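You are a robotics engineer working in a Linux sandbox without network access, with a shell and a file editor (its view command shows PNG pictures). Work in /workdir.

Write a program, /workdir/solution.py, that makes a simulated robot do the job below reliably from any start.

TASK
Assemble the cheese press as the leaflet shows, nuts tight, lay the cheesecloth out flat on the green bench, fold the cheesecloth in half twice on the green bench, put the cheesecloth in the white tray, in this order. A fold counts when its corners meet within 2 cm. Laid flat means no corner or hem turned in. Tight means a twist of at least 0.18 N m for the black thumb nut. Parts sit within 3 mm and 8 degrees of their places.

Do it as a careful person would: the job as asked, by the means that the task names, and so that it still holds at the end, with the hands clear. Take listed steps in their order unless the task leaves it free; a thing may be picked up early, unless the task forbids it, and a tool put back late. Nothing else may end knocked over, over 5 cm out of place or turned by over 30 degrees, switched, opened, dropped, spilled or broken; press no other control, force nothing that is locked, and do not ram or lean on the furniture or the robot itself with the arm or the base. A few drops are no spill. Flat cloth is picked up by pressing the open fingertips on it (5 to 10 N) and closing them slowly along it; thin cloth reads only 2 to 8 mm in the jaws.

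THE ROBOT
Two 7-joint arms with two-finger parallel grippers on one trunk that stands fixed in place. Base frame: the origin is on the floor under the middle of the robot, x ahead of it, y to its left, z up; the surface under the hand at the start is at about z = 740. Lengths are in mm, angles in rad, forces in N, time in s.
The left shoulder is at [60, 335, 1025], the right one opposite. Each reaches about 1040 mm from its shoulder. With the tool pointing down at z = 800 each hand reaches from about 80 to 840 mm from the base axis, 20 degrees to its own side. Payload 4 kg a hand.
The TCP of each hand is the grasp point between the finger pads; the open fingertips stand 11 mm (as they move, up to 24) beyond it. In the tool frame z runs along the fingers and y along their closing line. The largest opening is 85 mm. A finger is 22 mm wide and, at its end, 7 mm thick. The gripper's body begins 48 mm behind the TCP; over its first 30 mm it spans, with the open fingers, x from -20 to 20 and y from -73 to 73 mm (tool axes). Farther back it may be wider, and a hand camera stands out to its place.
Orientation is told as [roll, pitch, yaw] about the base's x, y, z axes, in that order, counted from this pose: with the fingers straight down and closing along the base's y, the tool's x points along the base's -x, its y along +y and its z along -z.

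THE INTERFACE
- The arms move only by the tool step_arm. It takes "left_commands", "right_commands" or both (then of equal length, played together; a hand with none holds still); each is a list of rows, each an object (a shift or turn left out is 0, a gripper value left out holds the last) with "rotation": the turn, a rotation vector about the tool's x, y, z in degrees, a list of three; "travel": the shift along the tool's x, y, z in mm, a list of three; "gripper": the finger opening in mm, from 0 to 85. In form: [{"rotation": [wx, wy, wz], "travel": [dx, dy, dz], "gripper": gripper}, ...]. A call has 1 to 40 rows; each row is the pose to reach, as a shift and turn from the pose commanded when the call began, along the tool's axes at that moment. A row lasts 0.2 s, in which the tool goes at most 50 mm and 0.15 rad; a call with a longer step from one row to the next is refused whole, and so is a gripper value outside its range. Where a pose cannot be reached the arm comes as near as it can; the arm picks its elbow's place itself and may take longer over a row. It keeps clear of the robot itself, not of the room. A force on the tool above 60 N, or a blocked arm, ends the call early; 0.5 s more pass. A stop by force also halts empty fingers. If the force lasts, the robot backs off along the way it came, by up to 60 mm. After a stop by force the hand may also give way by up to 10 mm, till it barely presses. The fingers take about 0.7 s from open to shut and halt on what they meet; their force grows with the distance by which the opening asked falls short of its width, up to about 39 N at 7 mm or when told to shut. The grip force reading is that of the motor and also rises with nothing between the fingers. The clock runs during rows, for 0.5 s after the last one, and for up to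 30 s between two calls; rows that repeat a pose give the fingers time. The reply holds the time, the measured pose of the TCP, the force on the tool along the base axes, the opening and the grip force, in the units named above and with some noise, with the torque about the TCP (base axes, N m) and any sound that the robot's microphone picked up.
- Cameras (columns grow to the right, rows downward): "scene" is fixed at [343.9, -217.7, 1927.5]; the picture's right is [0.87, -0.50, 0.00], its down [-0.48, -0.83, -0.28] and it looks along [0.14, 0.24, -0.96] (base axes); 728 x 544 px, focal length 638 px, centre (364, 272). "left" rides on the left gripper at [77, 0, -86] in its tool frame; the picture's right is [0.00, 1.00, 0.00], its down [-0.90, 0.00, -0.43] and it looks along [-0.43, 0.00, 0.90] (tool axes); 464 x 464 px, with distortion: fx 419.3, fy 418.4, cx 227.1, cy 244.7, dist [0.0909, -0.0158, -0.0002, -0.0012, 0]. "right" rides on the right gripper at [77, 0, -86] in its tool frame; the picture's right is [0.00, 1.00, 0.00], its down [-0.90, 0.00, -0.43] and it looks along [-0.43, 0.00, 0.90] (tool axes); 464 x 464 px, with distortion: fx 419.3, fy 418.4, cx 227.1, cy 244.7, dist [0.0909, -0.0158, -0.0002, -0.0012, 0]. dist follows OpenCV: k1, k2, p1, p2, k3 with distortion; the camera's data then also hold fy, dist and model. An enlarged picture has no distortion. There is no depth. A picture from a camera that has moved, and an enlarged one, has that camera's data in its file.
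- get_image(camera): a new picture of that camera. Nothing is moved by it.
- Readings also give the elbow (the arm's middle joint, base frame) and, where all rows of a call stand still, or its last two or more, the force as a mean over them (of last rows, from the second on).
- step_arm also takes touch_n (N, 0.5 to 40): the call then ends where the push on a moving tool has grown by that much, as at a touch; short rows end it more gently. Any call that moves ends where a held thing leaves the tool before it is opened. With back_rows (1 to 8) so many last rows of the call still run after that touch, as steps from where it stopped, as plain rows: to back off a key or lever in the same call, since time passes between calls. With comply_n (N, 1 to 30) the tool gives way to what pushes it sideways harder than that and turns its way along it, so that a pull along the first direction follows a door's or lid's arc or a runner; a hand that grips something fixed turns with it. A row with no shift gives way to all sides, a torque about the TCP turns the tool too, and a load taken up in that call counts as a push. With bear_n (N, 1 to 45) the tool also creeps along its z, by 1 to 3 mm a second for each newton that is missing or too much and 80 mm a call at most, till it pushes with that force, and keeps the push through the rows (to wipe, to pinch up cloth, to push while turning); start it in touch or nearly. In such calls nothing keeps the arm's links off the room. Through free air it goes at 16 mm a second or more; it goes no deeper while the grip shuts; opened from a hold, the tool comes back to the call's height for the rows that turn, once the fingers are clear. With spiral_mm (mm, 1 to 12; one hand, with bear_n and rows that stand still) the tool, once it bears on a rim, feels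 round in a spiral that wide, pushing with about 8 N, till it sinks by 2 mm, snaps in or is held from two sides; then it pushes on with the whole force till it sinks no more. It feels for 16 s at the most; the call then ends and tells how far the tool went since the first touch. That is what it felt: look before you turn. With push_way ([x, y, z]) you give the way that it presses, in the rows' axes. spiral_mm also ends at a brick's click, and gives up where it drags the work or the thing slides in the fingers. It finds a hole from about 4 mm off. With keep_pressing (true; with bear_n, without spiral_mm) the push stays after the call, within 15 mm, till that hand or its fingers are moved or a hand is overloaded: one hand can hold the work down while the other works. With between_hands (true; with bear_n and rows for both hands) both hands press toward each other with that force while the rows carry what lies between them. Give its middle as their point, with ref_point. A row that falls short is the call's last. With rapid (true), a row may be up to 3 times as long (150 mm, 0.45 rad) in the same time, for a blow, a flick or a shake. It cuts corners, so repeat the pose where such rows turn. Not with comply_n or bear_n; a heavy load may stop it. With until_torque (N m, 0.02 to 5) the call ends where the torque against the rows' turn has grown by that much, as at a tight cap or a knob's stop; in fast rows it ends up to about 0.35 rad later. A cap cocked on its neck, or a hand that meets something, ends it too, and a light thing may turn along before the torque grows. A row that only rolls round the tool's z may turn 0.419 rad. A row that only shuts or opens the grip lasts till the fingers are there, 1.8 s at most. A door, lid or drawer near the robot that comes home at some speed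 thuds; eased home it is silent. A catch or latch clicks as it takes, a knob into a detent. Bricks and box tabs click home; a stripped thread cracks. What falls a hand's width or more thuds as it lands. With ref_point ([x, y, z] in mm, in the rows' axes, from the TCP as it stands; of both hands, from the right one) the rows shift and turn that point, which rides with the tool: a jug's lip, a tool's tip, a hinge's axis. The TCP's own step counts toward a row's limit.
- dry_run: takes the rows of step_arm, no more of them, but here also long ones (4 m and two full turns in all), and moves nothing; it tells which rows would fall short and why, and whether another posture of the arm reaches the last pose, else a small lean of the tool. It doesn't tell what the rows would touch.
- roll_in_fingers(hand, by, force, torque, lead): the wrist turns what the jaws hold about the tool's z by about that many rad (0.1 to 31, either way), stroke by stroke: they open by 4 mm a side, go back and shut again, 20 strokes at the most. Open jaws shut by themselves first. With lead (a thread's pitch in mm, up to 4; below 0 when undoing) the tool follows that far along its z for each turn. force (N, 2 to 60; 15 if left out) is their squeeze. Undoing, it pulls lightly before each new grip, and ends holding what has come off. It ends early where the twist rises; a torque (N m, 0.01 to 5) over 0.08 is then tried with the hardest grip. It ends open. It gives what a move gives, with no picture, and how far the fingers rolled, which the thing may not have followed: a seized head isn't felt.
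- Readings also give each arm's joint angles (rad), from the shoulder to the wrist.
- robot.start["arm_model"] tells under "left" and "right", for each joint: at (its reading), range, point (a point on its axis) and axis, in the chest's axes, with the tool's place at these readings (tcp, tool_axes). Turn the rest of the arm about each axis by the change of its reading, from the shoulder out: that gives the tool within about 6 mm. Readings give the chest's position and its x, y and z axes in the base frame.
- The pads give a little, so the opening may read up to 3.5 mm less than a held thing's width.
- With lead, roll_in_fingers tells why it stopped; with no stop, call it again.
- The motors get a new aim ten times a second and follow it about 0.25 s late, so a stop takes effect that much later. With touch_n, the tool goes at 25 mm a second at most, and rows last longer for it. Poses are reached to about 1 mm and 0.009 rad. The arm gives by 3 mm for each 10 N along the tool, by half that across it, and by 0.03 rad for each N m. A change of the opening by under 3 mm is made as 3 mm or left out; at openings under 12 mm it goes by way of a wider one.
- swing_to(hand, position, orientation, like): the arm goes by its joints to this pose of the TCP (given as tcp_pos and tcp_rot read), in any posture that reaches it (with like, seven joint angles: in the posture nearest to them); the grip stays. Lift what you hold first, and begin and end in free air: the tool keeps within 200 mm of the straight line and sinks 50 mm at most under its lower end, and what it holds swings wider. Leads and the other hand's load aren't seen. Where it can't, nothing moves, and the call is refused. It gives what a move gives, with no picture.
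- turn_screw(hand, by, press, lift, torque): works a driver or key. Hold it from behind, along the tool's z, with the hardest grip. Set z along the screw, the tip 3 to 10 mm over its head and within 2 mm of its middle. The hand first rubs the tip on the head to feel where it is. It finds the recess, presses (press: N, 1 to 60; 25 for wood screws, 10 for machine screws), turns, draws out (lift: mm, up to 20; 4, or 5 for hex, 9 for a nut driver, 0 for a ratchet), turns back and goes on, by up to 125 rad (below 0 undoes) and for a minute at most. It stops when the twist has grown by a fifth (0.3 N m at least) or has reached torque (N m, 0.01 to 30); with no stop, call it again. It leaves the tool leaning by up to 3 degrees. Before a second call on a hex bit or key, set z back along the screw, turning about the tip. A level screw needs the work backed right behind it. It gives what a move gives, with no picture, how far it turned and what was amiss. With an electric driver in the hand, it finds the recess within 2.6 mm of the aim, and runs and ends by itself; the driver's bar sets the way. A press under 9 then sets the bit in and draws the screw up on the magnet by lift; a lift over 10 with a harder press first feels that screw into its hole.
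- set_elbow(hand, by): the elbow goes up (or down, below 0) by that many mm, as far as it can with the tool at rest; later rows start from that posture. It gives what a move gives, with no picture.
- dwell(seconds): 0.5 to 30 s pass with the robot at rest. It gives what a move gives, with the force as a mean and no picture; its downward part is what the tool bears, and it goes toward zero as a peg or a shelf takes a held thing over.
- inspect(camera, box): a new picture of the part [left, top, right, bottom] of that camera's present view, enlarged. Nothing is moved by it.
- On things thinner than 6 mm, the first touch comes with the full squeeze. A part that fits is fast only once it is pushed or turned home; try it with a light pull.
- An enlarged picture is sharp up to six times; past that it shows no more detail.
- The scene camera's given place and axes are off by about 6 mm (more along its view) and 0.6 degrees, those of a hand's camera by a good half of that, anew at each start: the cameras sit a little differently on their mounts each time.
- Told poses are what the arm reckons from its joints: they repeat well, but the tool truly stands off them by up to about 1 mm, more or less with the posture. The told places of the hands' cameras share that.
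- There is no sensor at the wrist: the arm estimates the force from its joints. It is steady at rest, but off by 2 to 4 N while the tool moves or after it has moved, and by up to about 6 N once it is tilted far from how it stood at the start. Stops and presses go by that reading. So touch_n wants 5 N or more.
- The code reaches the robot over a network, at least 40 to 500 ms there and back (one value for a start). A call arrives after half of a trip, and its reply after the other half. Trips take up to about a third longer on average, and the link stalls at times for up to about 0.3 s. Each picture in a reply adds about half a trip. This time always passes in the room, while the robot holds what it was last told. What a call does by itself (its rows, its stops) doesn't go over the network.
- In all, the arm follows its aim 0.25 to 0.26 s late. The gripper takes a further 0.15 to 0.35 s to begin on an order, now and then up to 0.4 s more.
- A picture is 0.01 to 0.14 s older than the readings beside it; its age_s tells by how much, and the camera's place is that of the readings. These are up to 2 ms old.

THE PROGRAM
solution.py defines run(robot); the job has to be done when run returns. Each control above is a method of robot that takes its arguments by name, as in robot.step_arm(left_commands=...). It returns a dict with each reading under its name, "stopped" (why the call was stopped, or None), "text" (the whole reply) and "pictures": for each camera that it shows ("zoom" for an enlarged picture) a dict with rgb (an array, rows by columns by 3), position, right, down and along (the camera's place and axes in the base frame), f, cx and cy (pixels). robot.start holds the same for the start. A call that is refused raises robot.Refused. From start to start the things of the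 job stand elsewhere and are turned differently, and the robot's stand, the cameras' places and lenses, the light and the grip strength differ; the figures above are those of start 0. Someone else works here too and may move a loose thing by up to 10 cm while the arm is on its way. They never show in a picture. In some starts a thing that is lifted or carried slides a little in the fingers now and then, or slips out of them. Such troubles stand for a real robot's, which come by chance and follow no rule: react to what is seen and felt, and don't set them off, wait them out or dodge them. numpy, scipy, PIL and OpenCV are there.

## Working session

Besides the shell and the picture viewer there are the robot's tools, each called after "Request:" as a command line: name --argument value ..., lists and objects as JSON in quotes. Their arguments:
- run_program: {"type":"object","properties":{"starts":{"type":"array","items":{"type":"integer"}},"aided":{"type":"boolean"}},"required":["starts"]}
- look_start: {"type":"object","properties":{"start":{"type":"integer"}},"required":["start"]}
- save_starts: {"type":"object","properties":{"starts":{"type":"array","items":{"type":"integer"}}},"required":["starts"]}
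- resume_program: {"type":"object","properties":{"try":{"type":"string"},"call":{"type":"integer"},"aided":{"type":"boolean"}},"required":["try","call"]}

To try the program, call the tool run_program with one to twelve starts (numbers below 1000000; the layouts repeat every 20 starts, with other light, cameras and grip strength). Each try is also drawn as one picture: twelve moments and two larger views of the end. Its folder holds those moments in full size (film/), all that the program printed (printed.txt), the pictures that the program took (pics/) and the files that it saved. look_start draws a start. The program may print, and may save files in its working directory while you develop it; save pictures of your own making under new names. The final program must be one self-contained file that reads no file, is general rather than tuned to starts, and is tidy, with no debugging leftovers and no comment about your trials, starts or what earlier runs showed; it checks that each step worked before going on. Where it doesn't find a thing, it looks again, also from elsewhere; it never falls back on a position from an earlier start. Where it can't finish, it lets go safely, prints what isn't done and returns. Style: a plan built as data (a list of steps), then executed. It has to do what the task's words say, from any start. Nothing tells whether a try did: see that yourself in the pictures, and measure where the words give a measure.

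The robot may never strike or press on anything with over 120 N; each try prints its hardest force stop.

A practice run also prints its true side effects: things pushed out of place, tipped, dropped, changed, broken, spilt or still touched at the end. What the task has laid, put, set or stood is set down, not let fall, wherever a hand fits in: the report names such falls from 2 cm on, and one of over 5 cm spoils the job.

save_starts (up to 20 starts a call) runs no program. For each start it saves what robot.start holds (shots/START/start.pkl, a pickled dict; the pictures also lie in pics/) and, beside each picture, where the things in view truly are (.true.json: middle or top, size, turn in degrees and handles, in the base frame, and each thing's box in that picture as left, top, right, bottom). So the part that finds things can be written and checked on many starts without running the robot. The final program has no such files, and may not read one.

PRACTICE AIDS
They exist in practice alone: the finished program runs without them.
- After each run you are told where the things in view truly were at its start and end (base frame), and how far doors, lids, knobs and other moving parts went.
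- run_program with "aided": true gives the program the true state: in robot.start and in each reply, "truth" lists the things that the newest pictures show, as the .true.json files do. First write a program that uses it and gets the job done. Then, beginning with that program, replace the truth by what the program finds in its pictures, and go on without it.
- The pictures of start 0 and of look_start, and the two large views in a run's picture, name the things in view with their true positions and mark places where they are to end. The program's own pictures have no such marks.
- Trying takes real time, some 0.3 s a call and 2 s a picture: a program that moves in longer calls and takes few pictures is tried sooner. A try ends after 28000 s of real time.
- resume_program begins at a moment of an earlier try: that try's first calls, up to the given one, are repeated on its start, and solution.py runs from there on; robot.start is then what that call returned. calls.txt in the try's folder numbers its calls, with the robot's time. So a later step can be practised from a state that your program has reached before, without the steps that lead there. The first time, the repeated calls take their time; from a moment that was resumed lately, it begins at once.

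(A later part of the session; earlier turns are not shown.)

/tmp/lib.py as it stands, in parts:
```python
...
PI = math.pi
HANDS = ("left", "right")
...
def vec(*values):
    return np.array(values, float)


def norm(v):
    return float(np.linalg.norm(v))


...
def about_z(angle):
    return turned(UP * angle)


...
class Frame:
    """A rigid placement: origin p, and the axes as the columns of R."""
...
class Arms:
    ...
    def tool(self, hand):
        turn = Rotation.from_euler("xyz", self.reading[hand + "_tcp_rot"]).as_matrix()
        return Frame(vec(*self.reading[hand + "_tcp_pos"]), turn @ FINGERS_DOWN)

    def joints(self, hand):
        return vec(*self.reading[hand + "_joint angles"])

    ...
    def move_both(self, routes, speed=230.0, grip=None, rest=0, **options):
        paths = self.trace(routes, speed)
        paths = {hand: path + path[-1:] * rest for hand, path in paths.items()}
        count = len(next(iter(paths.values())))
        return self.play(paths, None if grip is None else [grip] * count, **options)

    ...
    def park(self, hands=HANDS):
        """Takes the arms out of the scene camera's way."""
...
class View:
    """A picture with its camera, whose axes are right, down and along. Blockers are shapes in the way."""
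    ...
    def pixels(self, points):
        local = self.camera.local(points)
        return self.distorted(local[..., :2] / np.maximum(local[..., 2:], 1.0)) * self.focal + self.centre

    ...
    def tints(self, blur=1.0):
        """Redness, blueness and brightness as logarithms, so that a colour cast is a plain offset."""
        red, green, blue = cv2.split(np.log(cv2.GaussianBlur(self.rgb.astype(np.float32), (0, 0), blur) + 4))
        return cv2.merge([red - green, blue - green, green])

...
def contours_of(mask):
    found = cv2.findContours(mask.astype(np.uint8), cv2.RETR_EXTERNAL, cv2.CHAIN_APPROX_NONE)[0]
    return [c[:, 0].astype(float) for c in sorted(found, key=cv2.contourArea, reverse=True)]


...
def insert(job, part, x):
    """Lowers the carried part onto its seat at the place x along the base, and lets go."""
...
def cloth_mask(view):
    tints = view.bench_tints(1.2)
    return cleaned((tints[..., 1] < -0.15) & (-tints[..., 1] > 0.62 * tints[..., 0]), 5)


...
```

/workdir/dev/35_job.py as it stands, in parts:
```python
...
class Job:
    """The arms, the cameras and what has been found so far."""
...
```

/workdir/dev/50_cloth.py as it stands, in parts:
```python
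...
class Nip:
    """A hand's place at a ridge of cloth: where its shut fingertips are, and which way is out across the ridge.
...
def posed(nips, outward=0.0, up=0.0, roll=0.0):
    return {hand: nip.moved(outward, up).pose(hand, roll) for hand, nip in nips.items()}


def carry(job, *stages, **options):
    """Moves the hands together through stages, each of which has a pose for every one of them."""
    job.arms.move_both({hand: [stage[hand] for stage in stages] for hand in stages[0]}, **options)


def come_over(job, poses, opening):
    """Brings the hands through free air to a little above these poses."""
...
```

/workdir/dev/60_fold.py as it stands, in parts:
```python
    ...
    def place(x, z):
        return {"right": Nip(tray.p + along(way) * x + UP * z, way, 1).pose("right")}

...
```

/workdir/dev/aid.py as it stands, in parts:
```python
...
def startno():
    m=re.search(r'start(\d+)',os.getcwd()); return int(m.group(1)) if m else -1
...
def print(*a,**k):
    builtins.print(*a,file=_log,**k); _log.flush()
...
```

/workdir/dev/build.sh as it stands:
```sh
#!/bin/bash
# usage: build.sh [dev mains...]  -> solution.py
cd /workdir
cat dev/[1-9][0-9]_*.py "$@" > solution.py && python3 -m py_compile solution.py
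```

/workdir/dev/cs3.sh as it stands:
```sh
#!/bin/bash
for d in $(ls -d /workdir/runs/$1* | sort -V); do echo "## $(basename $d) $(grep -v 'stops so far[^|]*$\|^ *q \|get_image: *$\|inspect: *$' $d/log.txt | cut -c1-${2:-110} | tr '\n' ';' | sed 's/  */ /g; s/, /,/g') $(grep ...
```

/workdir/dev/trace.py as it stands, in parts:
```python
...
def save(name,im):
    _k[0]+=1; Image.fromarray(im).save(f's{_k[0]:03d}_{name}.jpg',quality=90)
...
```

Request:
run_program --starts '[22,25,26,32,18,19,73]' --aided true

```text
start 22: the program ran to its end; ended at 405 s after 155 calls; force stops 0; side effects: none; picture: runs/059_start22/film.png
truly, at the start (base frame, mm): cheese press base middle [597.0, 275.0, 810.0], turned -96.0 degrees; cheese hoop middle [385.0, 418.0, 775.0], turned 34.0 degrees; wooden follower middle [393.0, 289.0, 784.0], turned -93.0 degrees; press bar middle [286.0, 355.0, 766.0], turned -93.0 degrees; black thumb nut middle [317.0, 185.0, 757.0], turned 146.0 degrees; black thumb nut middle [443.0, 214.0, 757.0], turned 1.0 degrees; cheesecloth middle [451.0, 38.0, 749.0], its own corners [[574.0, -84.0, 741.0], [598.0, 100.0, 741.0], [307.0, 129.0, 741.0], [328.0, -90.0, 741.0]], 57% lying open; green bench top [613.0, -120.0, 740.0], turned -90.0 degrees; cloth tray top [566.0, -282.0, 744.0], turned -106.0 degrees; press parts board middle [354.0, 316.0, 748.0], turned -93.0 degrees; white tray middle [566.0, -282.0, 755.0], turned -106.0 degrees
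truly, at the end (base frame, mm): cheese press base middle [597.0, 275.0, 810.0], turned -96.0 degrees; cheese hoop middle [385.0, 418.0, 775.0], turned 34.0 degrees; wooden follower middle [393.0, 289.0, 784.0], turned -93.0 degrees; press bar middle [286.0, 355.0, 766.0], turned -93.0 degrees; black thumb nut middle [317.0, 185.0, 757.0], turned 146.0 degrees; black thumb nut middle [443.0, 214.0, 757.0], turned 1.0 degrees; cheesecloth middle [571.0, -260.0, 748.0], its own corners [[497.0, -184.0, 760.0], [531.0, -176.0, 744.0], [518.0, -172.0, 745.0], [521.0, -157.0, 760.0]], 29% lying open; green bench top [613.0, -120.0, 740.0], turned -90.0 degrees; cloth tray top [566.0, -288.0, 744.0], turned -106.0 degrees; brown shorts middle [611.0, -582.0, 772.0], its own corners (two of the hem, then the upper outer ends) [[568.0, -543.0, 741.0], [588.0, -649.0, 741.0], [616.0, -661.0, 763.0], [525.0, -550.0, 741.0]], the middle of its top edge [625.0, -662.0, 791.0], 21% lying open; press parts board middle [354.0, 316.0, 748.0], turned -93.0 degrees

start 25: the program ran to its end; ended at 350 s after 151 calls; force stops 0; side effects: none; picture: runs/059_start25/film.png
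truly, at the start (base frame, mm): cheese press base middle [585.0, 391.0, 810.0], turned 58.0 degrees; cheese hoop middle [376.0, 476.0, 775.0], turned -125.0 degrees; wooden follower middle [365.0, 340.0, 784.0], turned -63.0 degrees; press bar middle [250.0, 421.0, 755.0], turned 87.0 degrees; black thumb nut middle [412.0, 258.0, 757.0], turned -5.0 degrees; black thumb nut middle [280.0, 274.0, 758.0], turned 130.0 degrees; cheesecloth middle [446.0, 37.0, 751.0], its own corners [[536.0, -100.0, 741.0], [606.0, 76.0, 741.0], [325.0, 157.0, 741.0], [305.0, -64.0, 741.0]], 57% lying open; green bench top [613.0, -70.0, 740.0], turned -90.0 degrees; cloth tray top [532.0, -245.0, 744.0], turned -118.0 degrees; white tray middle [532.0, -245.0, 755.0], turned -118.0 degrees; press parts board middle [359.0, 368.0, 748.0], turned -90.0 degrees; cheese press leaflet middle [880.0, 5.0, 873.0], turned -87.0 degrees
truly, at the end (base frame, mm): cheese press base middle [585.0, 391.0, 810.0], turned 58.0 degrees; cheese hoop middle [376.0, 476.0, 775.0], turned -125.0 degrees; wooden follower middle [365.0, 340.0, 784.0], turned -63.0 degrees; press bar middle [250.0, 421.0, 755.0], turned 87.0 degrees; black thumb nut middle [412.0, 258.0, 757.0], turned -5.0 degrees; black thumb nut middle [280.0, 274.0, 758.0], turned 130.0 degrees; cheesecloth middle [351.0, 125.0, 744.0], its own corners [[301.0, 93.0, 745.0], [282.0, 196.0, 741.0], [285.0, 197.0, 741.0], [286.0, 224.0, 752.0]], 28% lying open; green bench top [613.0, -70.0, 740.0], turned -90.0 degrees; cloth tray top [543.0, -251.0, 744.0], turned -122.0 degrees; brown shorts middle [610.0, -534.0, 772.0], its own corners (two of the hem, then the upper outer ends) [[567.0, -499.0, 741.0], [588.0, -599.0, 741.0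], [617.0, -612.0, 762.0], [522.0, -506.0, 741.0]], the middle of its top edge [625.0, -613.0, 791.0], 21% lying open; press parts board middle [359.0, 368.0, 748.0], turned -90.0 degrees

start 26: the program ran to its end; ended at 356 s after 155 calls; force stops 0; side effects: none; picture: runs/059_start26/film.png
truly, at the start (base frame, mm): cheese press base middle [635.0, 329.0, 810.0], turned 163.0 degrees; cheese hoop middle [440.0, 410.0, 775.0], turned -90.0 degrees; wooden follower middle [440.0, 300.0, 784.0], turned -90.0 degrees; press bar middle [292.0, 408.0, 755.0], turned 90.0 degrees; black thumb nut middle [341.0, 179.0, 750.0], turned -99.0 degrees; black thumb nut middle [363.0, 243.0, 757.0], turned -157.0 degrees; cheesecloth middle [522.0, -5.0, 749.0], its own corners [[639.0, -109.0, 741.0], [669.0, 60.0, 741.0], [385.0, 95.0, 741.0], [389.0, -127.0, 741.0]], 57% lying open; green bench top [663.0, -120.0, 740.0], turned -90.0 degrees; cloth tray top [576.0, -262.0, 744.0], turned -93.0 degrees; white tray middle [576.0, -262.0, 755.0], turned -93.0 degrees; press parts board middle [400.0, 325.0, 748.0], turned -90.0 degrees
truly, at the end (base frame, mm): cheese press base middle [635.0, 329.0, 810.0], turned 163.0 degrees; cheese hoop middle [440.0, 410.0, 775.0], turned -90.0 degrees; wooden follower middle [440.0, 300.0, 784.0], turned -90.0 degrees; press bar middle [292.0, 408.0, 755.0], turned 90.0 degrees; black thumb nut middle [341.0, 179.0, 750.0], turned -99.0 degrees; black thumb nut middle [363.0, 243.0, 757.0], turned -157.0 degrees; cheesecloth middle [565.0, -257.0, 748.0], its own corners [[483.0, -191.0, 756.0], [490.0, -178.0, 745.0], [484.0, -186.0, 745.0], [497.0, -180.0, 762.0]], 25% lying open; green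 bench top [663.0, -120.0, 740.0], turned -90.0 degrees; cloth tray top [574.0, -267.0, 744.0], turned -93.0 degrees; brown shorts middle [661.0, -582.0, 772.0], its own corners (two of the hem, then the upper outer ends) [[618.0, -543.0, 741.0], [638.0, -650.0, 741.0], [666.0, -661.0, 763.0], [575.0, -550.0, 741.0]], the middle of its top edge [674.0, -662.0, 791.0], 21% lying open; press parts board middle [400.0, 325.0, 748.0], turned -90.0 degrees

start 32: the program ran to its end; ended at 389 s after 155 calls; force stops 0; side effects: none; picture: runs/059_start32/film.png
truly, at the start (base frame, mm): cheese press base middle [630.0, 204.0, 810.0], turned -85.0 degrees; cheese hoop middle [436.0, 295.0, 775.0], turned -86.0 degrees; wooden follower middle [408.0, 177.0, 784.0], turned 0.0 degrees; press bar middle [303.0, 100.0, 756.0], turned 94.0 degrees; black thumb nut middle [488.0, 80.0, 757.0], turned 83.0 degrees; black thumb nut middle [500.0, 184.0, 757.0], turned -114.0 degrees; cheesecloth middle [525.0, -115.0, 750.0], its own corners [[632.0, -209.0, 741.0], [678.0, -65.0, 741.0], [391.0, -12.0, 741.0], [388.0, -231.0, 741.0]], 56% lying open; green bench top [663.0, -220.0, 740.0], turned -90.0 degrees; cloth tray top [598.0, -360.0, 744.0], turned -71.0 degrees; press parts board middle [402.0, 207.0, 748.0], turned -86.0 degrees; white tray middle [598.0, -360.0, 755.0], turned -71.0 degrees
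truly, at the end (base frame, mm): cheese press base middle [630.0, 204.0, 810.0], turned -85.0 degrees; cheese hoop middle [436.0, 295.0, 775.0], turned -86.0 degrees; wooden follower middle [408.0, 177.0, 784.0], turned 0.0 degrees; press bar middle [303.0, 100.0, 756.0], turned 94.0 degrees; black thumb nut middle [488.0, 80.0, 757.0], turned 83.0 degrees; black thumb nut middle [500.0, 184.0, 757.0], turned -114.0 degrees; cheesecloth middle [588.0, -353.0, 748.0], its own corners [[475.0, -320.0, 745.0], [502.0, -314.0, 745.0], [502.0, -317.0, 745.0], [504.0, -292.0, 759.0]], 28% lying open; green bench top [663.0, -220.0, 740.0], turned -90.0 degrees; cloth tray top [600.0, -364.0, 744.0], turned -69.0 degrees; brown shorts middle [661.0, -682.0, 772.0], its own corners (two of the hem, then the upper outer ends) [[618.0, -643.0, 741.0], [638.0, -749.0, 741.0], [666.0, -760.0, 763.0], [575.0, -650.0, 741.0]], the middle of its top edge [675.0, -762.0, 791.0], 21% lying open; white tray middle [600.0, -364.0, 755.0], turned -69.0 degrees

start 18: the program ran to its end; ended at 369 s after 155 calls; force stops 0; side effects: none; picture: runs/059_start18/film.png
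truly, at the start (base frame, mm): cheese press base middle [626.0, 271.0, 810.0], turned -68.0 degrees; cheese hoop middle [423.0, 442.0, 775.0], turned 85.0 degrees; wooden follower middle [430.0, 326.0, 784.0], turned 25.0 degrees; press bar middle [314.0, 368.0, 766.0], turned -87.0 degrees; black thumb nut middle [294.0, 229.0, 757.0], turned -166.0 degrees; black thumb nut middle [478.0, 220.0, 757.0], turned -41.0 degrees; cheesecloth middle [527.0, 39.0, 749.0], its own corners [[652.0, -75.0, 741.0], [677.0, 108.0, 741.0], [388.0, 136.0, 741.0], [402.0, -82.0, 741.0]], 59% lying open; green bench top [663.0, -120.0, 740.0], turned -90.0 degrees; cloth tray top [518.0, -263.0, 744.0], turned -105.0 degrees; white tray middle [518.0, -263.0, 755.0], turned -105.0 degrees; press parts board middle [386.0, 336.0, 748.0], turned -87.0 degrees
truly, at the end (base frame, mm): cheese press base middle [626.0, 271.0, 810.0], turned -68.0 degrees; cheese hoop middle [423.0, 442.0, 775.0], turned 85.0 degrees; wooden follower middle [430.0, 326.0, 784.0], turned 25.0 degrees; press bar middle [314.0, 368.0, 766.0], turned -87.0 degrees; black thumb nut middle [294.0, 229.0, 757.0], turned -166.0 degrees; black thumb nut middle [478.0, 220.0, 757.0], turned -41.0 degrees; cheesecloth middle [520.0, -232.0, 747.0], its own corners [[446.0, -155.0, 746.0], [493.0, -154.0, 745.0], [465.0, -149.0, 745.0], [455.0, -129.0, 763.0]], 31% lying open; green bench top [663.0, -120.0, 740.0], turned -90.0 degrees; cloth tray top [515.0, -265.0, 744.0], turned -105.0 degrees; brown shorts middle [661.0, -582.0, 772.0], its own corners (two of the hem, then the upper outer ends) [[618.0, -543.0, 741.0], [638.0, -649.0, 741.0], [666.0, -660.0, 763.0], [575.0, -550.0, 741.0]], the middle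 of its top edge [675.0, -662.0, 791.0], 21% lying open; press parts board middle [386.0, 336.0, 748.0], turned -87.0 degrees

start 19: the program ran to its end; ended at 249 s after 93 calls; force stops 0; side effects: cheesecloth on the floor; picture: runs/059_start19/film.png
truly, at the start (base frame, mm): cheese press base middle [690.0, 213.0, 810.0], turned 25.0 degrees; cheese hoop middle [481.0, 359.0, 775.0], turned -89.0 degrees; wooden follower middle [469.0, 251.0, 784.0], turned 112.0 degrees; press bar middle [372.0, 307.0, 766.0], turned -89.0 degrees; black thumb nut middle [353.0, 156.0, 757.0], turned 155.0 degrees; black thumb nut middle [523.0, 130.0, 750.0], turned -137.0 degrees; cheesecloth middle [559.0, -65.0, 751.0], its own corners [[703.0, -154.0, 741.0], [705.0, 4.0, 741.0], [414.0, 25.0, 741.0], [436.0, -189.0, 741.0]], 57% lying open; green bench top [713.0, -170.0, 740.0], turned -90.0 degrees; cloth tray top [576.0, -362.0, 744.0], turned -113.0 degrees; press parts board middle [443.0, 273.0, 748.0], turned -89.0 degrees; white tray middle [576.0, -362.0, 755.0], turned -113.0 degrees
truly, at the end (base frame, mm): cheese press base middle [690.0, 213.0, 810.0], turned 25.0 degrees; cheese hoop middle [481.0, 359.0, 775.0], turned -89.0 degrees; wooden follower middle [469.0, 251.0, 784.0], turned 112.0 degrees; press bar middle [372.0, 307.0, 766.0], turned -89.0 degrees; black thumb nut middle [353.0, 156.0, 757.0], turned 155.0 degrees; black thumb nut middle [523.0, 130.0, 750.0], turned -137.0 degrees; cheesecloth middle [369.0, -131.0, 10.0], its own corners [[305.0, -303.0, 1.0], [499.0, -155.0, 38.0], [464.0, -15.0, 1.0], [267.0, -106.0, 5.0]], 52% lying open; green bench top [713.0, -170.0, 740.0], turned -90.0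 degrees; cloth tray top [557.0, -404.0, 744.0], turned -112.0 degrees; white tray middle [557.0, -404.0, 755.0], turned -112.0 degrees; brown shorts middle [709.0, -637.0, 772.0], its own corners (two of the hem, then the upper outer ends) [[668.0, -604.0, 741.0], [688.0, -699.0, 741.0], [718.0, -712.0, 762.0], [621.0, -620.0, 741.0]], the middle of its top edge [727.0, -714.0, 790.0], 21% lying open; press parts board middle [443.0, 273.0, 748.0], turned -89.0 degrees

start 73: the program ran to its end; ended at 324 s after 135 calls; force stops 0; side effects: none; picture: runs/059_start73/film.png
truly, at the start (base frame, mm): cheese press base middle [640.0, 304.0, 810.0], turned -148.0 degrees; cheese hoop middle [421.0, 391.0, 775.0], turned 24.0 degrees; wooden follower middle [395.0, 248.0, 784.0], turned 89.0 degrees; press bar middle [312.0, 312.0, 766.0], turned -88.0 degrees; black thumb nut middle [290.0, 170.0, 757.0], turned 18.0 degrees; black thumb nut middle [415.0, 147.0, 757.0], turned 173.0 degrees; cheesecloth middle [509.0, -70.0, 751.0], its own corners [[639.0, -145.0, 741.0], [651.0, 20.0, 741.0], [358.0, 10.0, 741.0], [401.0, -207.0, 741.0]], 59% lying open; green bench top [663.0, -170.0, 740.0], turned -90.0 degrees; cloth tray top [595.0, -349.0, 744.0], turned -102.0 degrees; press parts board middle [383.0, 280.0, 748.0], turned -88.0 degrees; white tray middle [595.0, -349.0, 755.0], turned -102.0 degrees
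truly, at the end (base frame, mm): cheese press base middle [640.0, 304.0, 810.0], turned -148.0 degrees; cheese hoop middle [421.0, 391.0, 775.0], turned 24.0 degrees; wooden follower middle [395.0, 248.0, 784.0], turned 89.0 degrees; press bar middle [312.0, 312.0, 766.0], turned -88.0 degrees; black thumb nut middle [290.0, 170.0, 757.0], turned 18.0 degrees; black thumb nut middle [415.0, 147.0, 757.0], turned 173.0 degrees; cheesecloth middle [606.0, -335.0, 748.0], its own corners [[551.0, -270.0, 766.0], [566.0, -241.0, 745.0], [545.0, -239.0, 745.0], [571.0, -243.0, 765.0]], 27% lying open; green bench top [663.0, -170.0, 740.0], turned -90.0 degrees; cloth tray top [595.0, -350.0, 744.0], turned -102.0 degrees; brown shorts middle [661.0, -632.0, 772.0], its own corners (two of the hem, then the upper outer ends) [[618.0, -593.0, 741.0], [638.0, -699.0, 741.0], [666.0, -710.0, 763.0], [575.0, -600.0, 741.0]], the middle of its top edge [675.0, -712.0, 791.0], 21% lying open; white tray middle [595.0, -350.0, 755.0], turned -102.0 degrees; press parts board middle [383.0, 280.0, 748.0], turned -88.0 degrees
```

```bash
cd /workdir; dev/cs3.sh 059 130 | sed 's/ cal [^;]*;//g'; python3 - <<'E'
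from PIL import Image, ImageDraw
import glob
ds=sorted(glob.glob('/workdir/runs/059_start*'))
W=Image.new('RGB',(7*280,5*280))
for i,d in enumerate(ds):
  for j,p in enumerate(['pinchL','pinchR','zF1','zF2','zF3']):
    for f in sorted(glob.glob(f'{d}/s*{p}.png'))[:1]:
        im=Image.open(f).convert('RGB').resize((280,280)); ImageDraw.Draw(im).text((5,5),d[-2:]+p,fill=(255,0,255)); W.paste(im,(i*280,j*280))
W.save('/workdir/v/a.png')
E
```

```text
## 059_start18 V ({},{},{'inside': 14},{}); L [435,40] 8 -5; L [350,30] 0 -20; tray [-13,-49] ([505.0,-309.0],-104.0); L [475,5] -8 15; b [[-3,8]] [[-1,-8]]; g 1.9 1.9; g 1.9 1.9; e 20 15;F0 [308,306] K [158,-154,-2] [162,157,-2] [-155,142,-2] [-149,-166,-1] open 0.97; L [420,20] 0 -5; b -4 0; g 1.9 1.9; g 1.9 1.9;F1 [167,315] miss [14,14,-2] [30,12,0]; start x [-59,-55,-85,-74] y [-155,159,147,-168] c [-84,148]; b 29 [[-12,0],[1,-14]]; g 2.9 2.6; g 2.6 2.6; se [-84,148] K1 [-38,146] K2 [-71,133]; down x [63,-39,-71,-83] y [37,148,138,115] z [18,1,1,9]; off x [43,-38,-69,-87] y [33,151,142,150] z [10,1,1,21];F2 [182,159] SPREAD 51/54 x [-1,27,-4,-23] y [8,-4,-12,8] z [17,1,1,19]; pressed x [-77,-44,-75,-95] y [70,58,51,73] z [8,1,1,19]; tray [-2,-2] [];F3 [181,163] SPREAD 53/56 x [-4,29,-2,-22] y [7,-5,-12,10] z [7,1,1,19]; b -130; g 7.0; g 1.9; g 1.9;T [180,163] SPREAD 47/49 x [-16,29,1,-14] y [-13,0,-2,15] z [6,5,5,23]; 
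## 059_start19 V ({'inset': 27},{},{'inside': 14},{'opening': 32}); L [480,-50] 0 5; L [410,-50] 0 -5; tray [-19,-42] ([557.0,-404.0],-112.0); L [485,-60] 0 16; b [[-3,7]] [[0,-5]]; g 3.1 4.8; g 2.0 2.0; e 18 14;F0 [310,310] K [165,-159,-2] [161,157,-2] [-157,149,-2] [-152,-160,-2] open 1.0; L [430,-70] 4 7; b -1 2; g 7.3 3.1; #87 step_arm: stopped in row 5 (left hand): the held thing left the tool; g 0.0 2.5;TROUBLE the left hand does not hold the cloth; 
## 059_start22 V ({},{},{},{}); L [495,15] 0 -10; L [360,-25] -4 18; tray [-16,-54] ([550.0,-337.0],-105.0); L [480,-15] 0 16; b [[-3,7]] [[-2,-4]]; g 2.0 2.3; g 2.0 2.0; e 25 19;F0 [311,310] K [163,-155,-2] [161,158,-2] [-155,148,-2] [-149,-162,-2] open 0.99; L [355,-25] -4 20; b -1 2; g 2.0 2.3; g 2.0 2.3;F1 [157,316] miss [10,5,-1] [13,3,0]; start x [-63,-62,-74,-73] y [-157,157,154,-162] c [-74,154]; b 23 [[-7,-5],[-2,-15]]; g 7.3 3.3; g 3.6 3.3; se [-74,154] K1 [-47,150] K2 [-61,147]; down x [-66,-49,-63,-68] y [117,150,149,117] z [5,1,1,5]; off x [-68,-49,-63,-71] y [142,156,156,156] z [21,1,1,17];F2 [167,160] SPREAD 23/30 x [-7,14,0,-7] y [-2,-2,-2,6] z [21,0,1,17]; pressed x [-88,-61,-76,-84] y [50,53,55,64] z [20,0,1,17]; tray [-2,-6] [];F3 [168,163] SPREAD 27/34 x [-11,16,2,-6] y [-5,-3,0,8] z [20,0,1,17]; b -133; g 7.3; g 1.7; g 1.7;T [169,166] SPREAD 36/38 x [-16,15,1,0] y [-17,1,1,16] z [20,4,5,20]; 
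## 059_start25 V ({},{},{},{}); L [485,70] 4 5; L [340,35] -4 15; tray [-24,-47] ([507.0,-292.0],-118.0); L [480,35] 0 20; b [[-3,4]] [[1,-3]]; g 2.0 2.0; g 2.0 2.0; e 19 14;F0 [310,311] K [166,-155,-2] [164,157,-2] [-155,146,-2] [-149,-164,-2] open 1.0; L [340,35] -4 15; b 0 4; g 2.4 2.0; g 2.4 2.0;F1 [156,314] miss [6,-5,-3] [-3,3,-1]; start x [-66,-78,-74,-73] y [-162,153,150,-158] c [-78,152]; b 26 [[3,-8],[-2,-14]]; g 11.2 11.6; g 10.4 11.6; se [-65,148] K1 [-65,149] K2 [-63,147]; down x [-31,-65,-62,-65] y [53,150,150,112] z [6,1,1,9]; off x [-27,-68,-65,-68] y [61,147,150,174] z [4,1,1,12];F2 [159,164] SPREAD 128/128 x [27,-11,-7,-8] y [-79,17,18,44] z [5,1,1,12]; pressed x [-38,-76,-72,-73] y [-41,53,55,81] z [3,1,1,12]; tray [0,-5] [];F3 [160,167] SPREAD 127/127 x [26,-11,-7,-8] y [-78,16,18,44] z [4,1,1,12]; b -98; g 0.0;TROUBLE the right hand does not hold the cloth; 
## 059_start26 V ({},{},{},{}); L [520,20] 0 5; L [365,-15] 0 -5; tray [-5,-55] ([572.0,-317.0],-93.0); L [480,-15] 0 20; b [[-2,7]] [[-1,-6]]; g 2.0 2.0; g 2.0 2.0; e 20 18;F0 [311,310] K [160,-153,-2] [161,159,-2] [-156,146,-2] [-151,-164,-2] open 0.99; L [470,-5] 0 10; b -2 0; g 2.3 2.0; g 2.3 2.0; #92 step_arm: left hand out of reach,approached as far as the arm can: row 4 (row 4: joint 6 at its end (1 is at the shoulder);;F1 [156,315] miss [4,9,-1] [8,10,0]; start x [-68,-69,-77,-72] y [-155,158,148,-164] c [-70,158]; b 23 [[-10,-11],[-1,-14]]; g 5.9 9.5; g 3.2 3.2; se [-56,164] K1 [-60,161] K2 [-68,151]; down x [-51,-59,-65,-51] y [128,164,155,129] z [11,1,1,15]; off x [-52,-60,-66,-49] y [165,174,167,182] z [14,1,1,20];F2 [159,150] SPREAD 15/24 x [2,-2,-8,8] y [-1,1,-1,1] z [23,1,1,16]; pressed x [-71,-76,-81,-66] y [72,74,72,74] z [23,1,1,16]; tray [-3,-5] [];F3 [159,152] SPREAD 15/24 x [2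,-2,-8,8] y [-1,1,-1,1] z [23,1,1,16]; b -143; g 4.3; g 4.0; g 4.0;T [154,151] SPREAD 18/22 x [-6,2,-5,9] y [-7,6,-2,4] z [16,5,5,22]; 
## 059_start32 V ({},{},{},{'opening': 32}); L [525,-90] 12 -5; L [415,-135] -20 -5; tray [17,-50] ([615.0,-410.0],-71.0); L [515,-110] 4 15; b [[-1,6]] [[-5,-5]]; g 5.6 2.4; g 1.6 2.4; e 23 20;F0 [309,310] K [164,-155,-2] [163,160,-2] [-156,147,-2] [-151,-162,-1] open 0.98; L [440,-120] 0 5; b -1 1; g 2.4 2.4; g 2.0 2.4;F1 [157,316] miss [2,0,-1] [1,1,0]; start x [-71,-75,-76,-73] y [-160,157,156,-160] c [-77,155]; b 24 [[-5,-14],[-5,-16]]; g 2.8 2.8; g 2.0 2.8; se [-62,143] K1 [-63,144] K2 [-64,142]; down x [-57,-61,-61,-63] y [90,144,144,106] z [8,1,1,21]; off x [-58,-67,-68,-65] y [90,141,140,129] z [5,1,1,13];F2 [160,135] SPREAD 33/33 x [2,-2,-3,3] y [-22,10,9,4] z [8,1,1,15]; pressed x [-70,-73,-74,-66] y [37,68,67,66] z [10,1,1,16]; tray [0,-5] ([600.0,-364.0],-69.0);F3 [158,140] SPREAD 30/32 x [1,-2,-3,4] y [-22,9,8,5] z [10,1,1,16]; b -113; g 8.0; g 2.8; g 2.8;T [170,154] SPREAD 40/43 x [-23,4,3,15] y [0,-5,-8,14] z [5,5,5,19]; 
## 059_start73 V ({'inset': 27},{},{},{}); L [470,-35] 4 18; L [385,-55] 0 15; L [475,-35] 4 18; b [[-2,7]] [[-2,-8]]; g 2.0 2.5; g 2.0 2.5; e 23 18;F0 [309,307] K [159,-153,-2] [161,157,-2] [-155,145,-2] [-149,-163,-2] open 0.97; L [385,-55] 0 15; b -3 1; g 3.2 2.0; g 3.2 2.0;F1 [153,313] miss [5,5,-1] [4,2,0]; start x [-69,-66,-70,-74] y [-155,156,154,-160] c [-69,153]; b 22 [[-7,-10],[-2,-15]]; g 8.8 10.0; g 3.2 4.5; se [-84,139] K1 [-73,147] K2 [-87,141]; down x [-73,-62,-81,-79] y [103,162,154,103] z [4,1,1,4]; off x [-69,-63,-82,-68] y [99,169,164,95] z [7,1,1,16];F2 [161,155] SPREAD 36/38 x [1,7,-13,6] y [-25,9,6,10] z [19,1,1,24]; pressed x [-69,-62,-82,-63] y [43,75,72,79] z [18,1,1,23];F3 [160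,159] SPREAD 36/37 x [0,7,-13,6] y [-24,8,5,11] z [18,1,1,23]; b -132; g 2.8; g 2.8; g 2.8;T [164,153] SPREAD 34/39 x [0,5,-15,11] y [-23,9,5,9] z [26,5,5,25]; 
```

View /workdir/v/a.png

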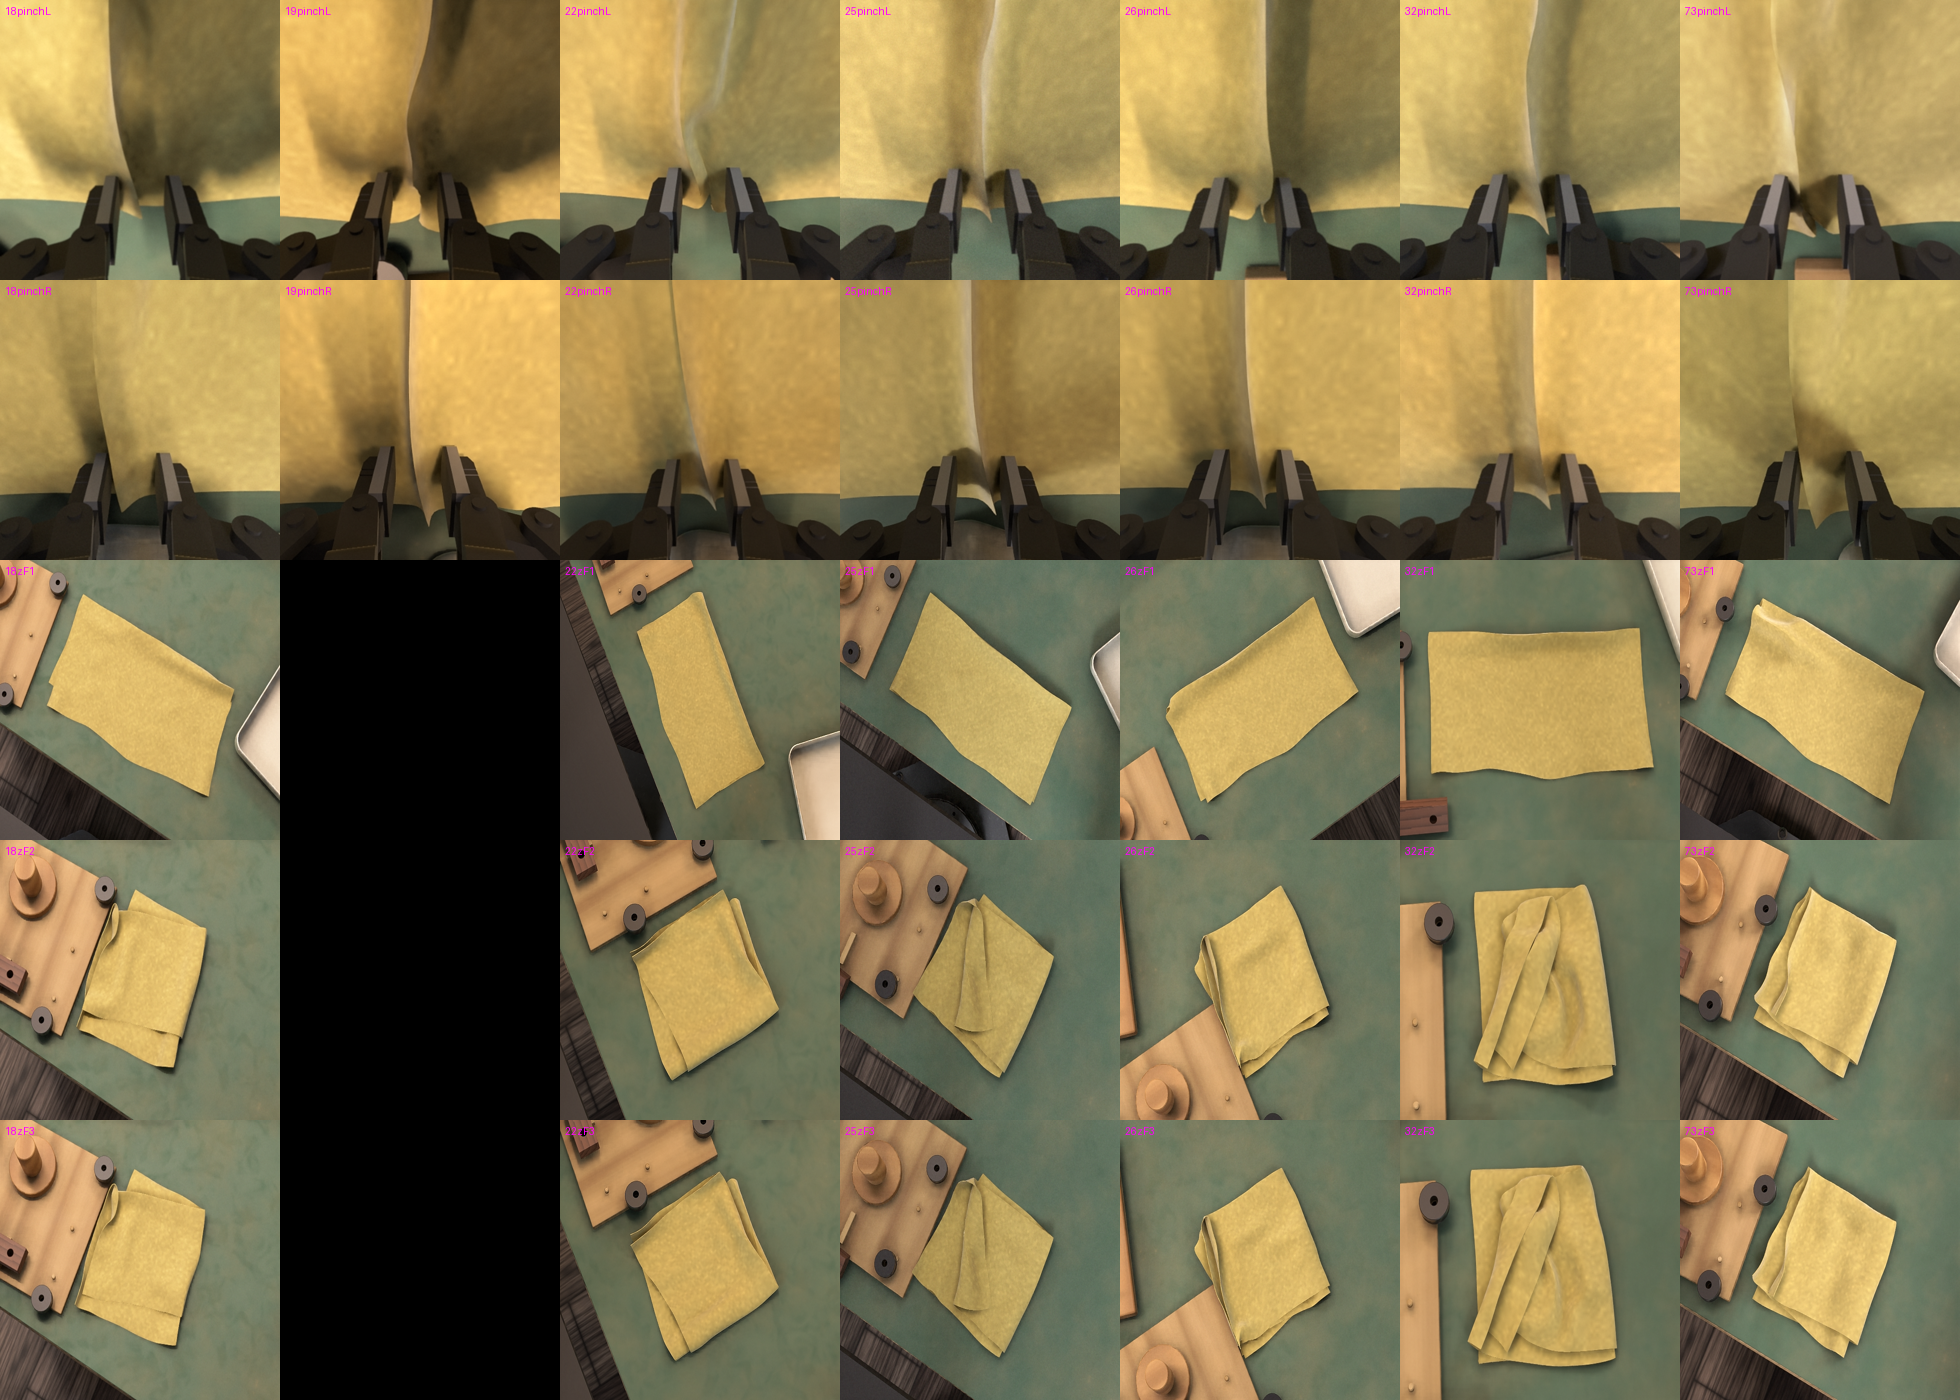

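```bash
cd /workdir; python3 - <<'E'
from PIL import Image, ImageDraw
import glob
ds=[d for d in sorted(glob.glob('/workdir/runs/059_start*')) if not d.endswith('19')]
W=Image.new('RGB',(6*330,4*330))
for i,d in enumerate(ds):
  for j,p in enumerate(['sight','down','off','pressed']):
    for f in sorted(glob.glob(f'{d}/s*{p}.png'))[:1]:
        im=Image.open(f).convert('RGB').resize((330,330)); ImageDraw.Draw(im).text((5,5),d[-2:]+p,fill=(255,0,255)); W.paste(im,(i*330,j*330))
W.save('/workdir/v/a.png')
E
```

```text
(no output)
```

View /workdir/v/a.png

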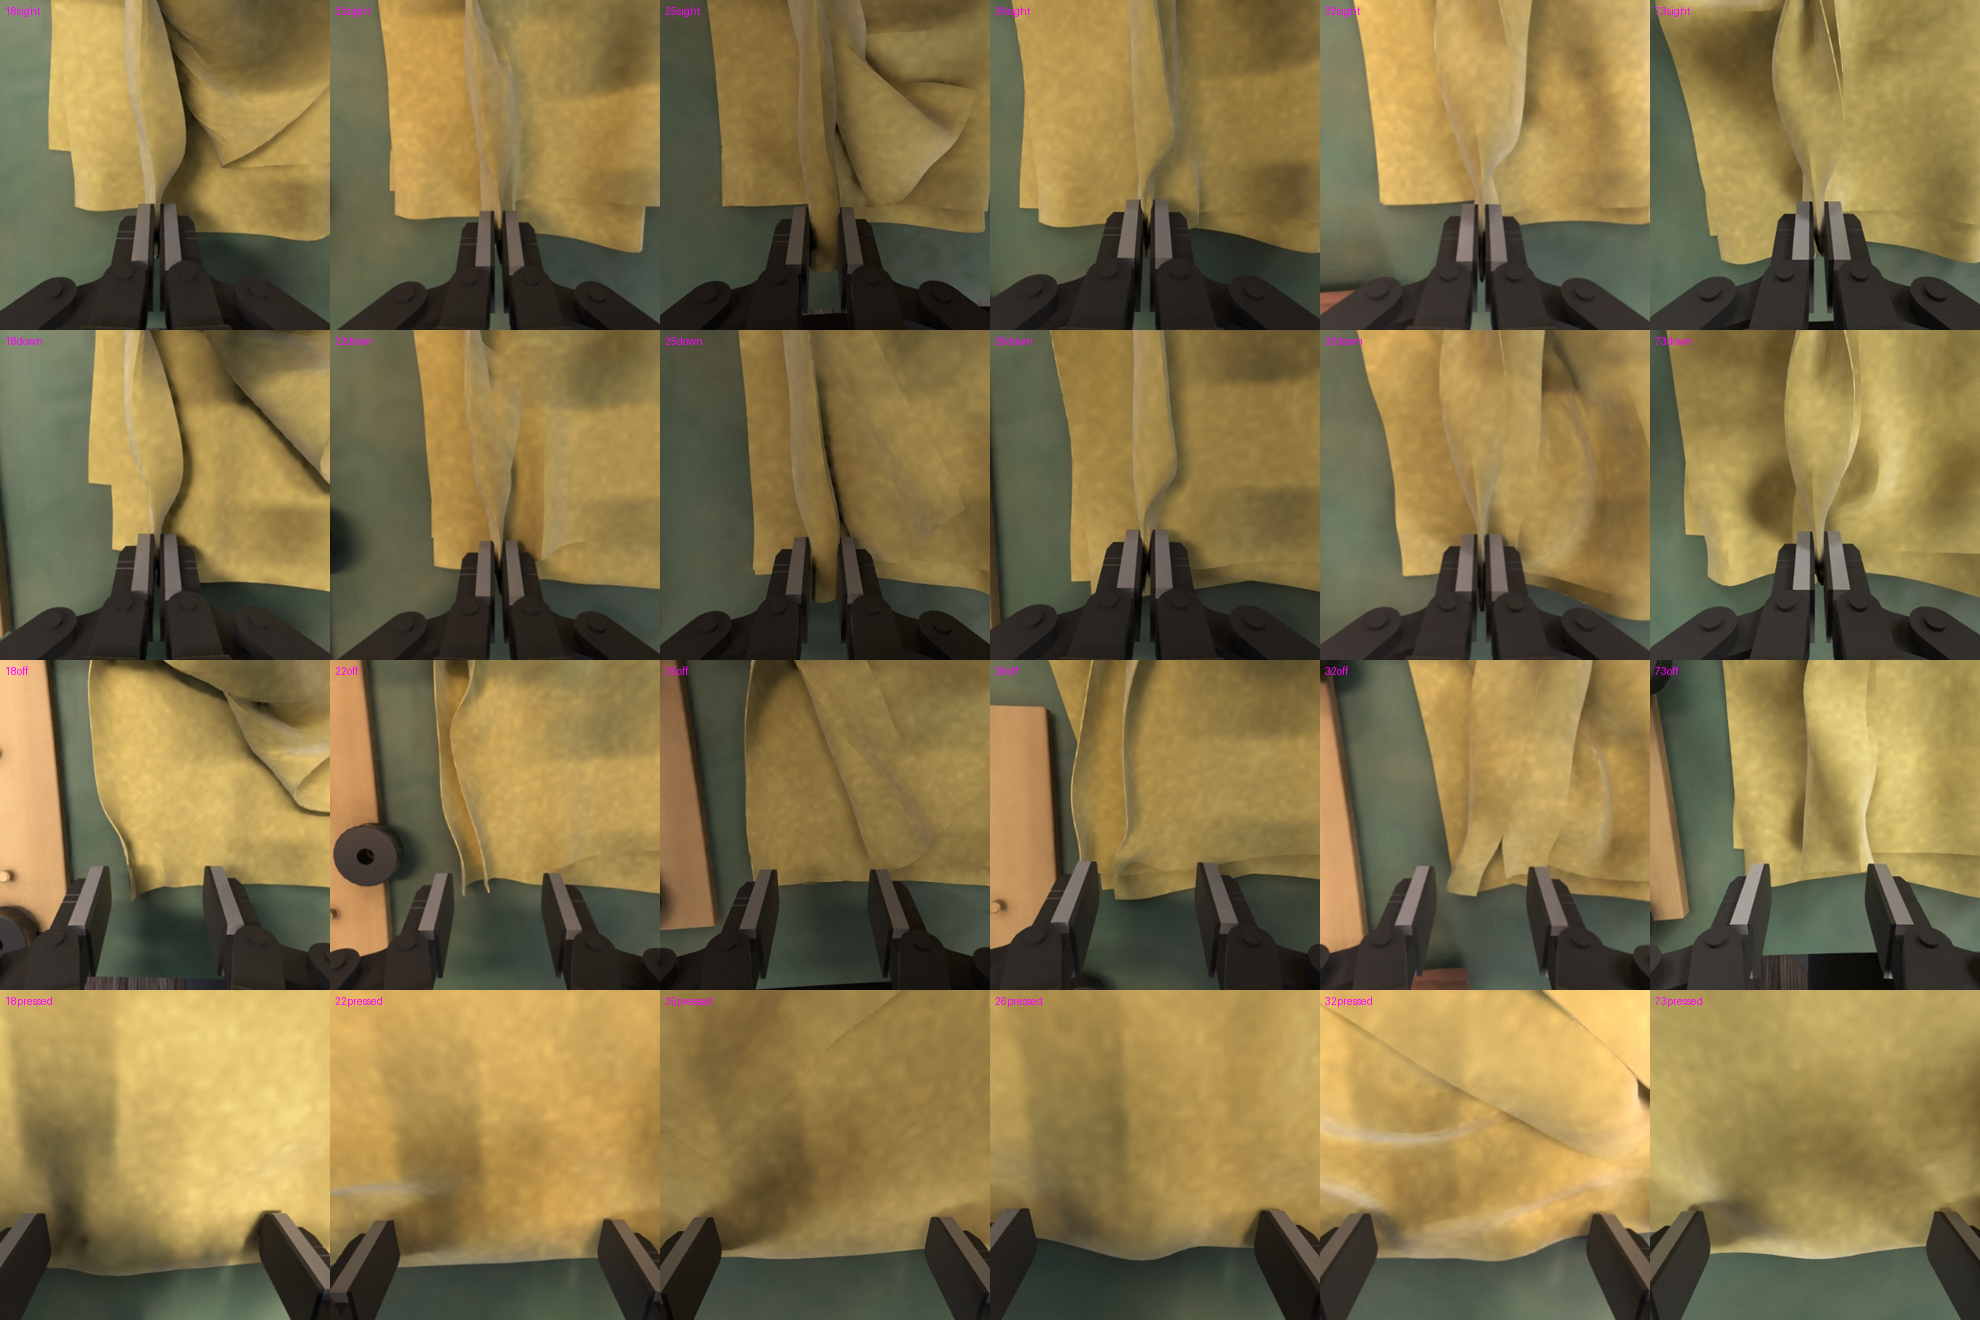

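```bash
cd /workdir; cat dev/[1-5][0-9]_*.py > /tmp/lib.py; cat > /tmp/t1.py <<'E'
import sys,pickle,glob; sys.path.insert(0,'/tmp')
from lib import *
from PIL import Image
ims=[]
for f in sorted(glob.glob('runs/059_start*/s*sight.pkl')):
    d=pickle.load(open(f,'rb')); v=View(d[0]); m=cloth_mask(v); im=v.rgb.copy()
    cv2.drawContours(im,[c.astype(np.int32) for c in contours_of(m)],-1,(255,0,255),1); ims.append(cv2.resize(im,(330,330)))
    for k in v.pixels(d[5][1:3]): cv2.circle(ims[-1],tuple((k*330/464).astype(int).tolist()),3,(255,0,0),1)
    t=v.tints(1.2); print(f,np.percentile(t[...,0],[5,10,15,20,30]).round(2))
Image.fromarray(np.hstack(ims)).save('v/a.png')
E
python3 /tmp/t1.py
```

```text
runs/059_start18/s10_sight.pkl [-0.13 -0.11 -0.09 -0.07  0.08]
runs/059_start22/s10_sight.pkl [-0.11 -0.04 -0.02  0.    0.1 ]
runs/059_start25/s10_sight.pkl [-0.11 -0.09 -0.07 -0.04  0.13]
runs/059_start26/s10_sight.pkl [-0.11 -0.08 -0.06  0.06  0.11]
runs/059_start32/s10_sight.pkl [-0.11 -0.07 -0.03 -0.01  0.1 ]
runs/059_start73/s10_sight.pkl [-0.15 -0.12 -0.09  0.04  0.06]
```

View /workdir/v/a.png

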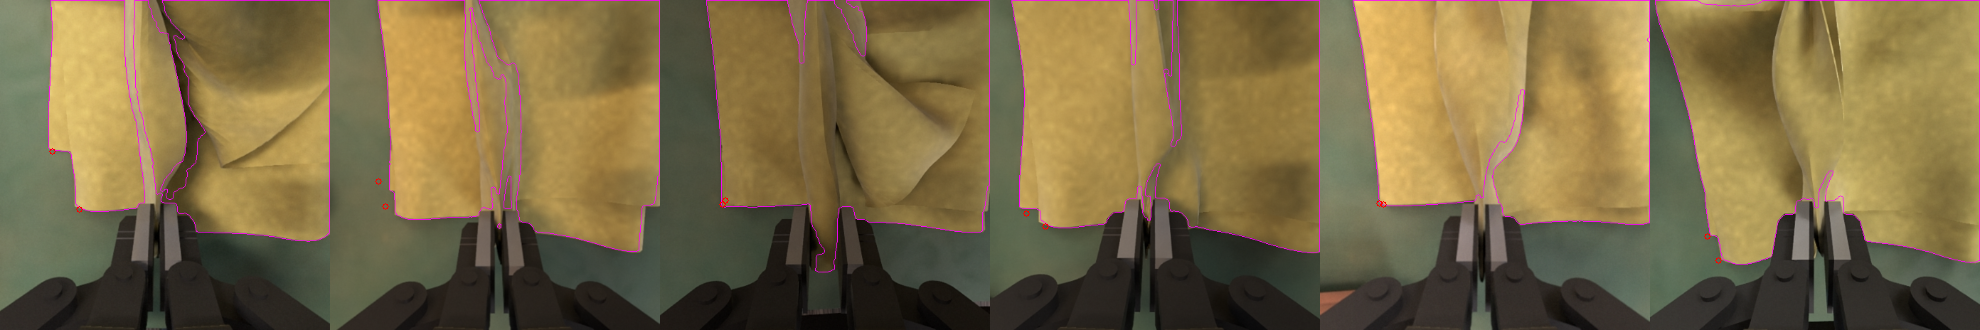

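```bash
cd /workdir; cat > dev/main_k2.py <<'E'
def run(robot):
    job=Job(robot); g=job.arms; n=startno()
    x0,yaw={0:(350,0),1:(290,0),2:(420,0),3:(350,.3),4:(350,-.3)}[n]
    def nips(y,sp,a,b,z=130):
        F=Frame(vec(x0+78,0,740+z),about_z(yaw))
        return {'left':Nip(F.place(vec(-78+26+sp,y,0)),yaw-PI/2,1,a),'right':Nip(F.place(vec(-78+26,y,0)),yaw-PI/2,-1,b)}
    g.park()
    come_over(job,posed(nips(-140,170,.2,.2)),50)
    for y in(-140,130):
        carry(job,posed(nips(y,170,.2,.2)))
        for sp,a,b in((112,.2,.2),(112,.2,.1),(112,.2,0),(112,.1,0),(112,0,0)):
            P=posed(nips(y,sp,a,b))
            try: r=g.move_both({h:[P[h]] for h in HANDS})
            except Trouble as t: r=t
            print('P',y,sp,a,b,r,[round(norm(g.tool(h).p-P[h].p),1) for h in HANDS],[round(norm(P[h].lean),2) for h in HANDS],g.joints('right')[6])
            if r: break
E
dev/build.sh dev/aid.py dev/main_k2.py && python3 dev/mock.py 0
```

```text
0 calls 18 P 130 112 0 0 None [0.0, 0.0] [0.0, 0.0] 2.167678815336725
```

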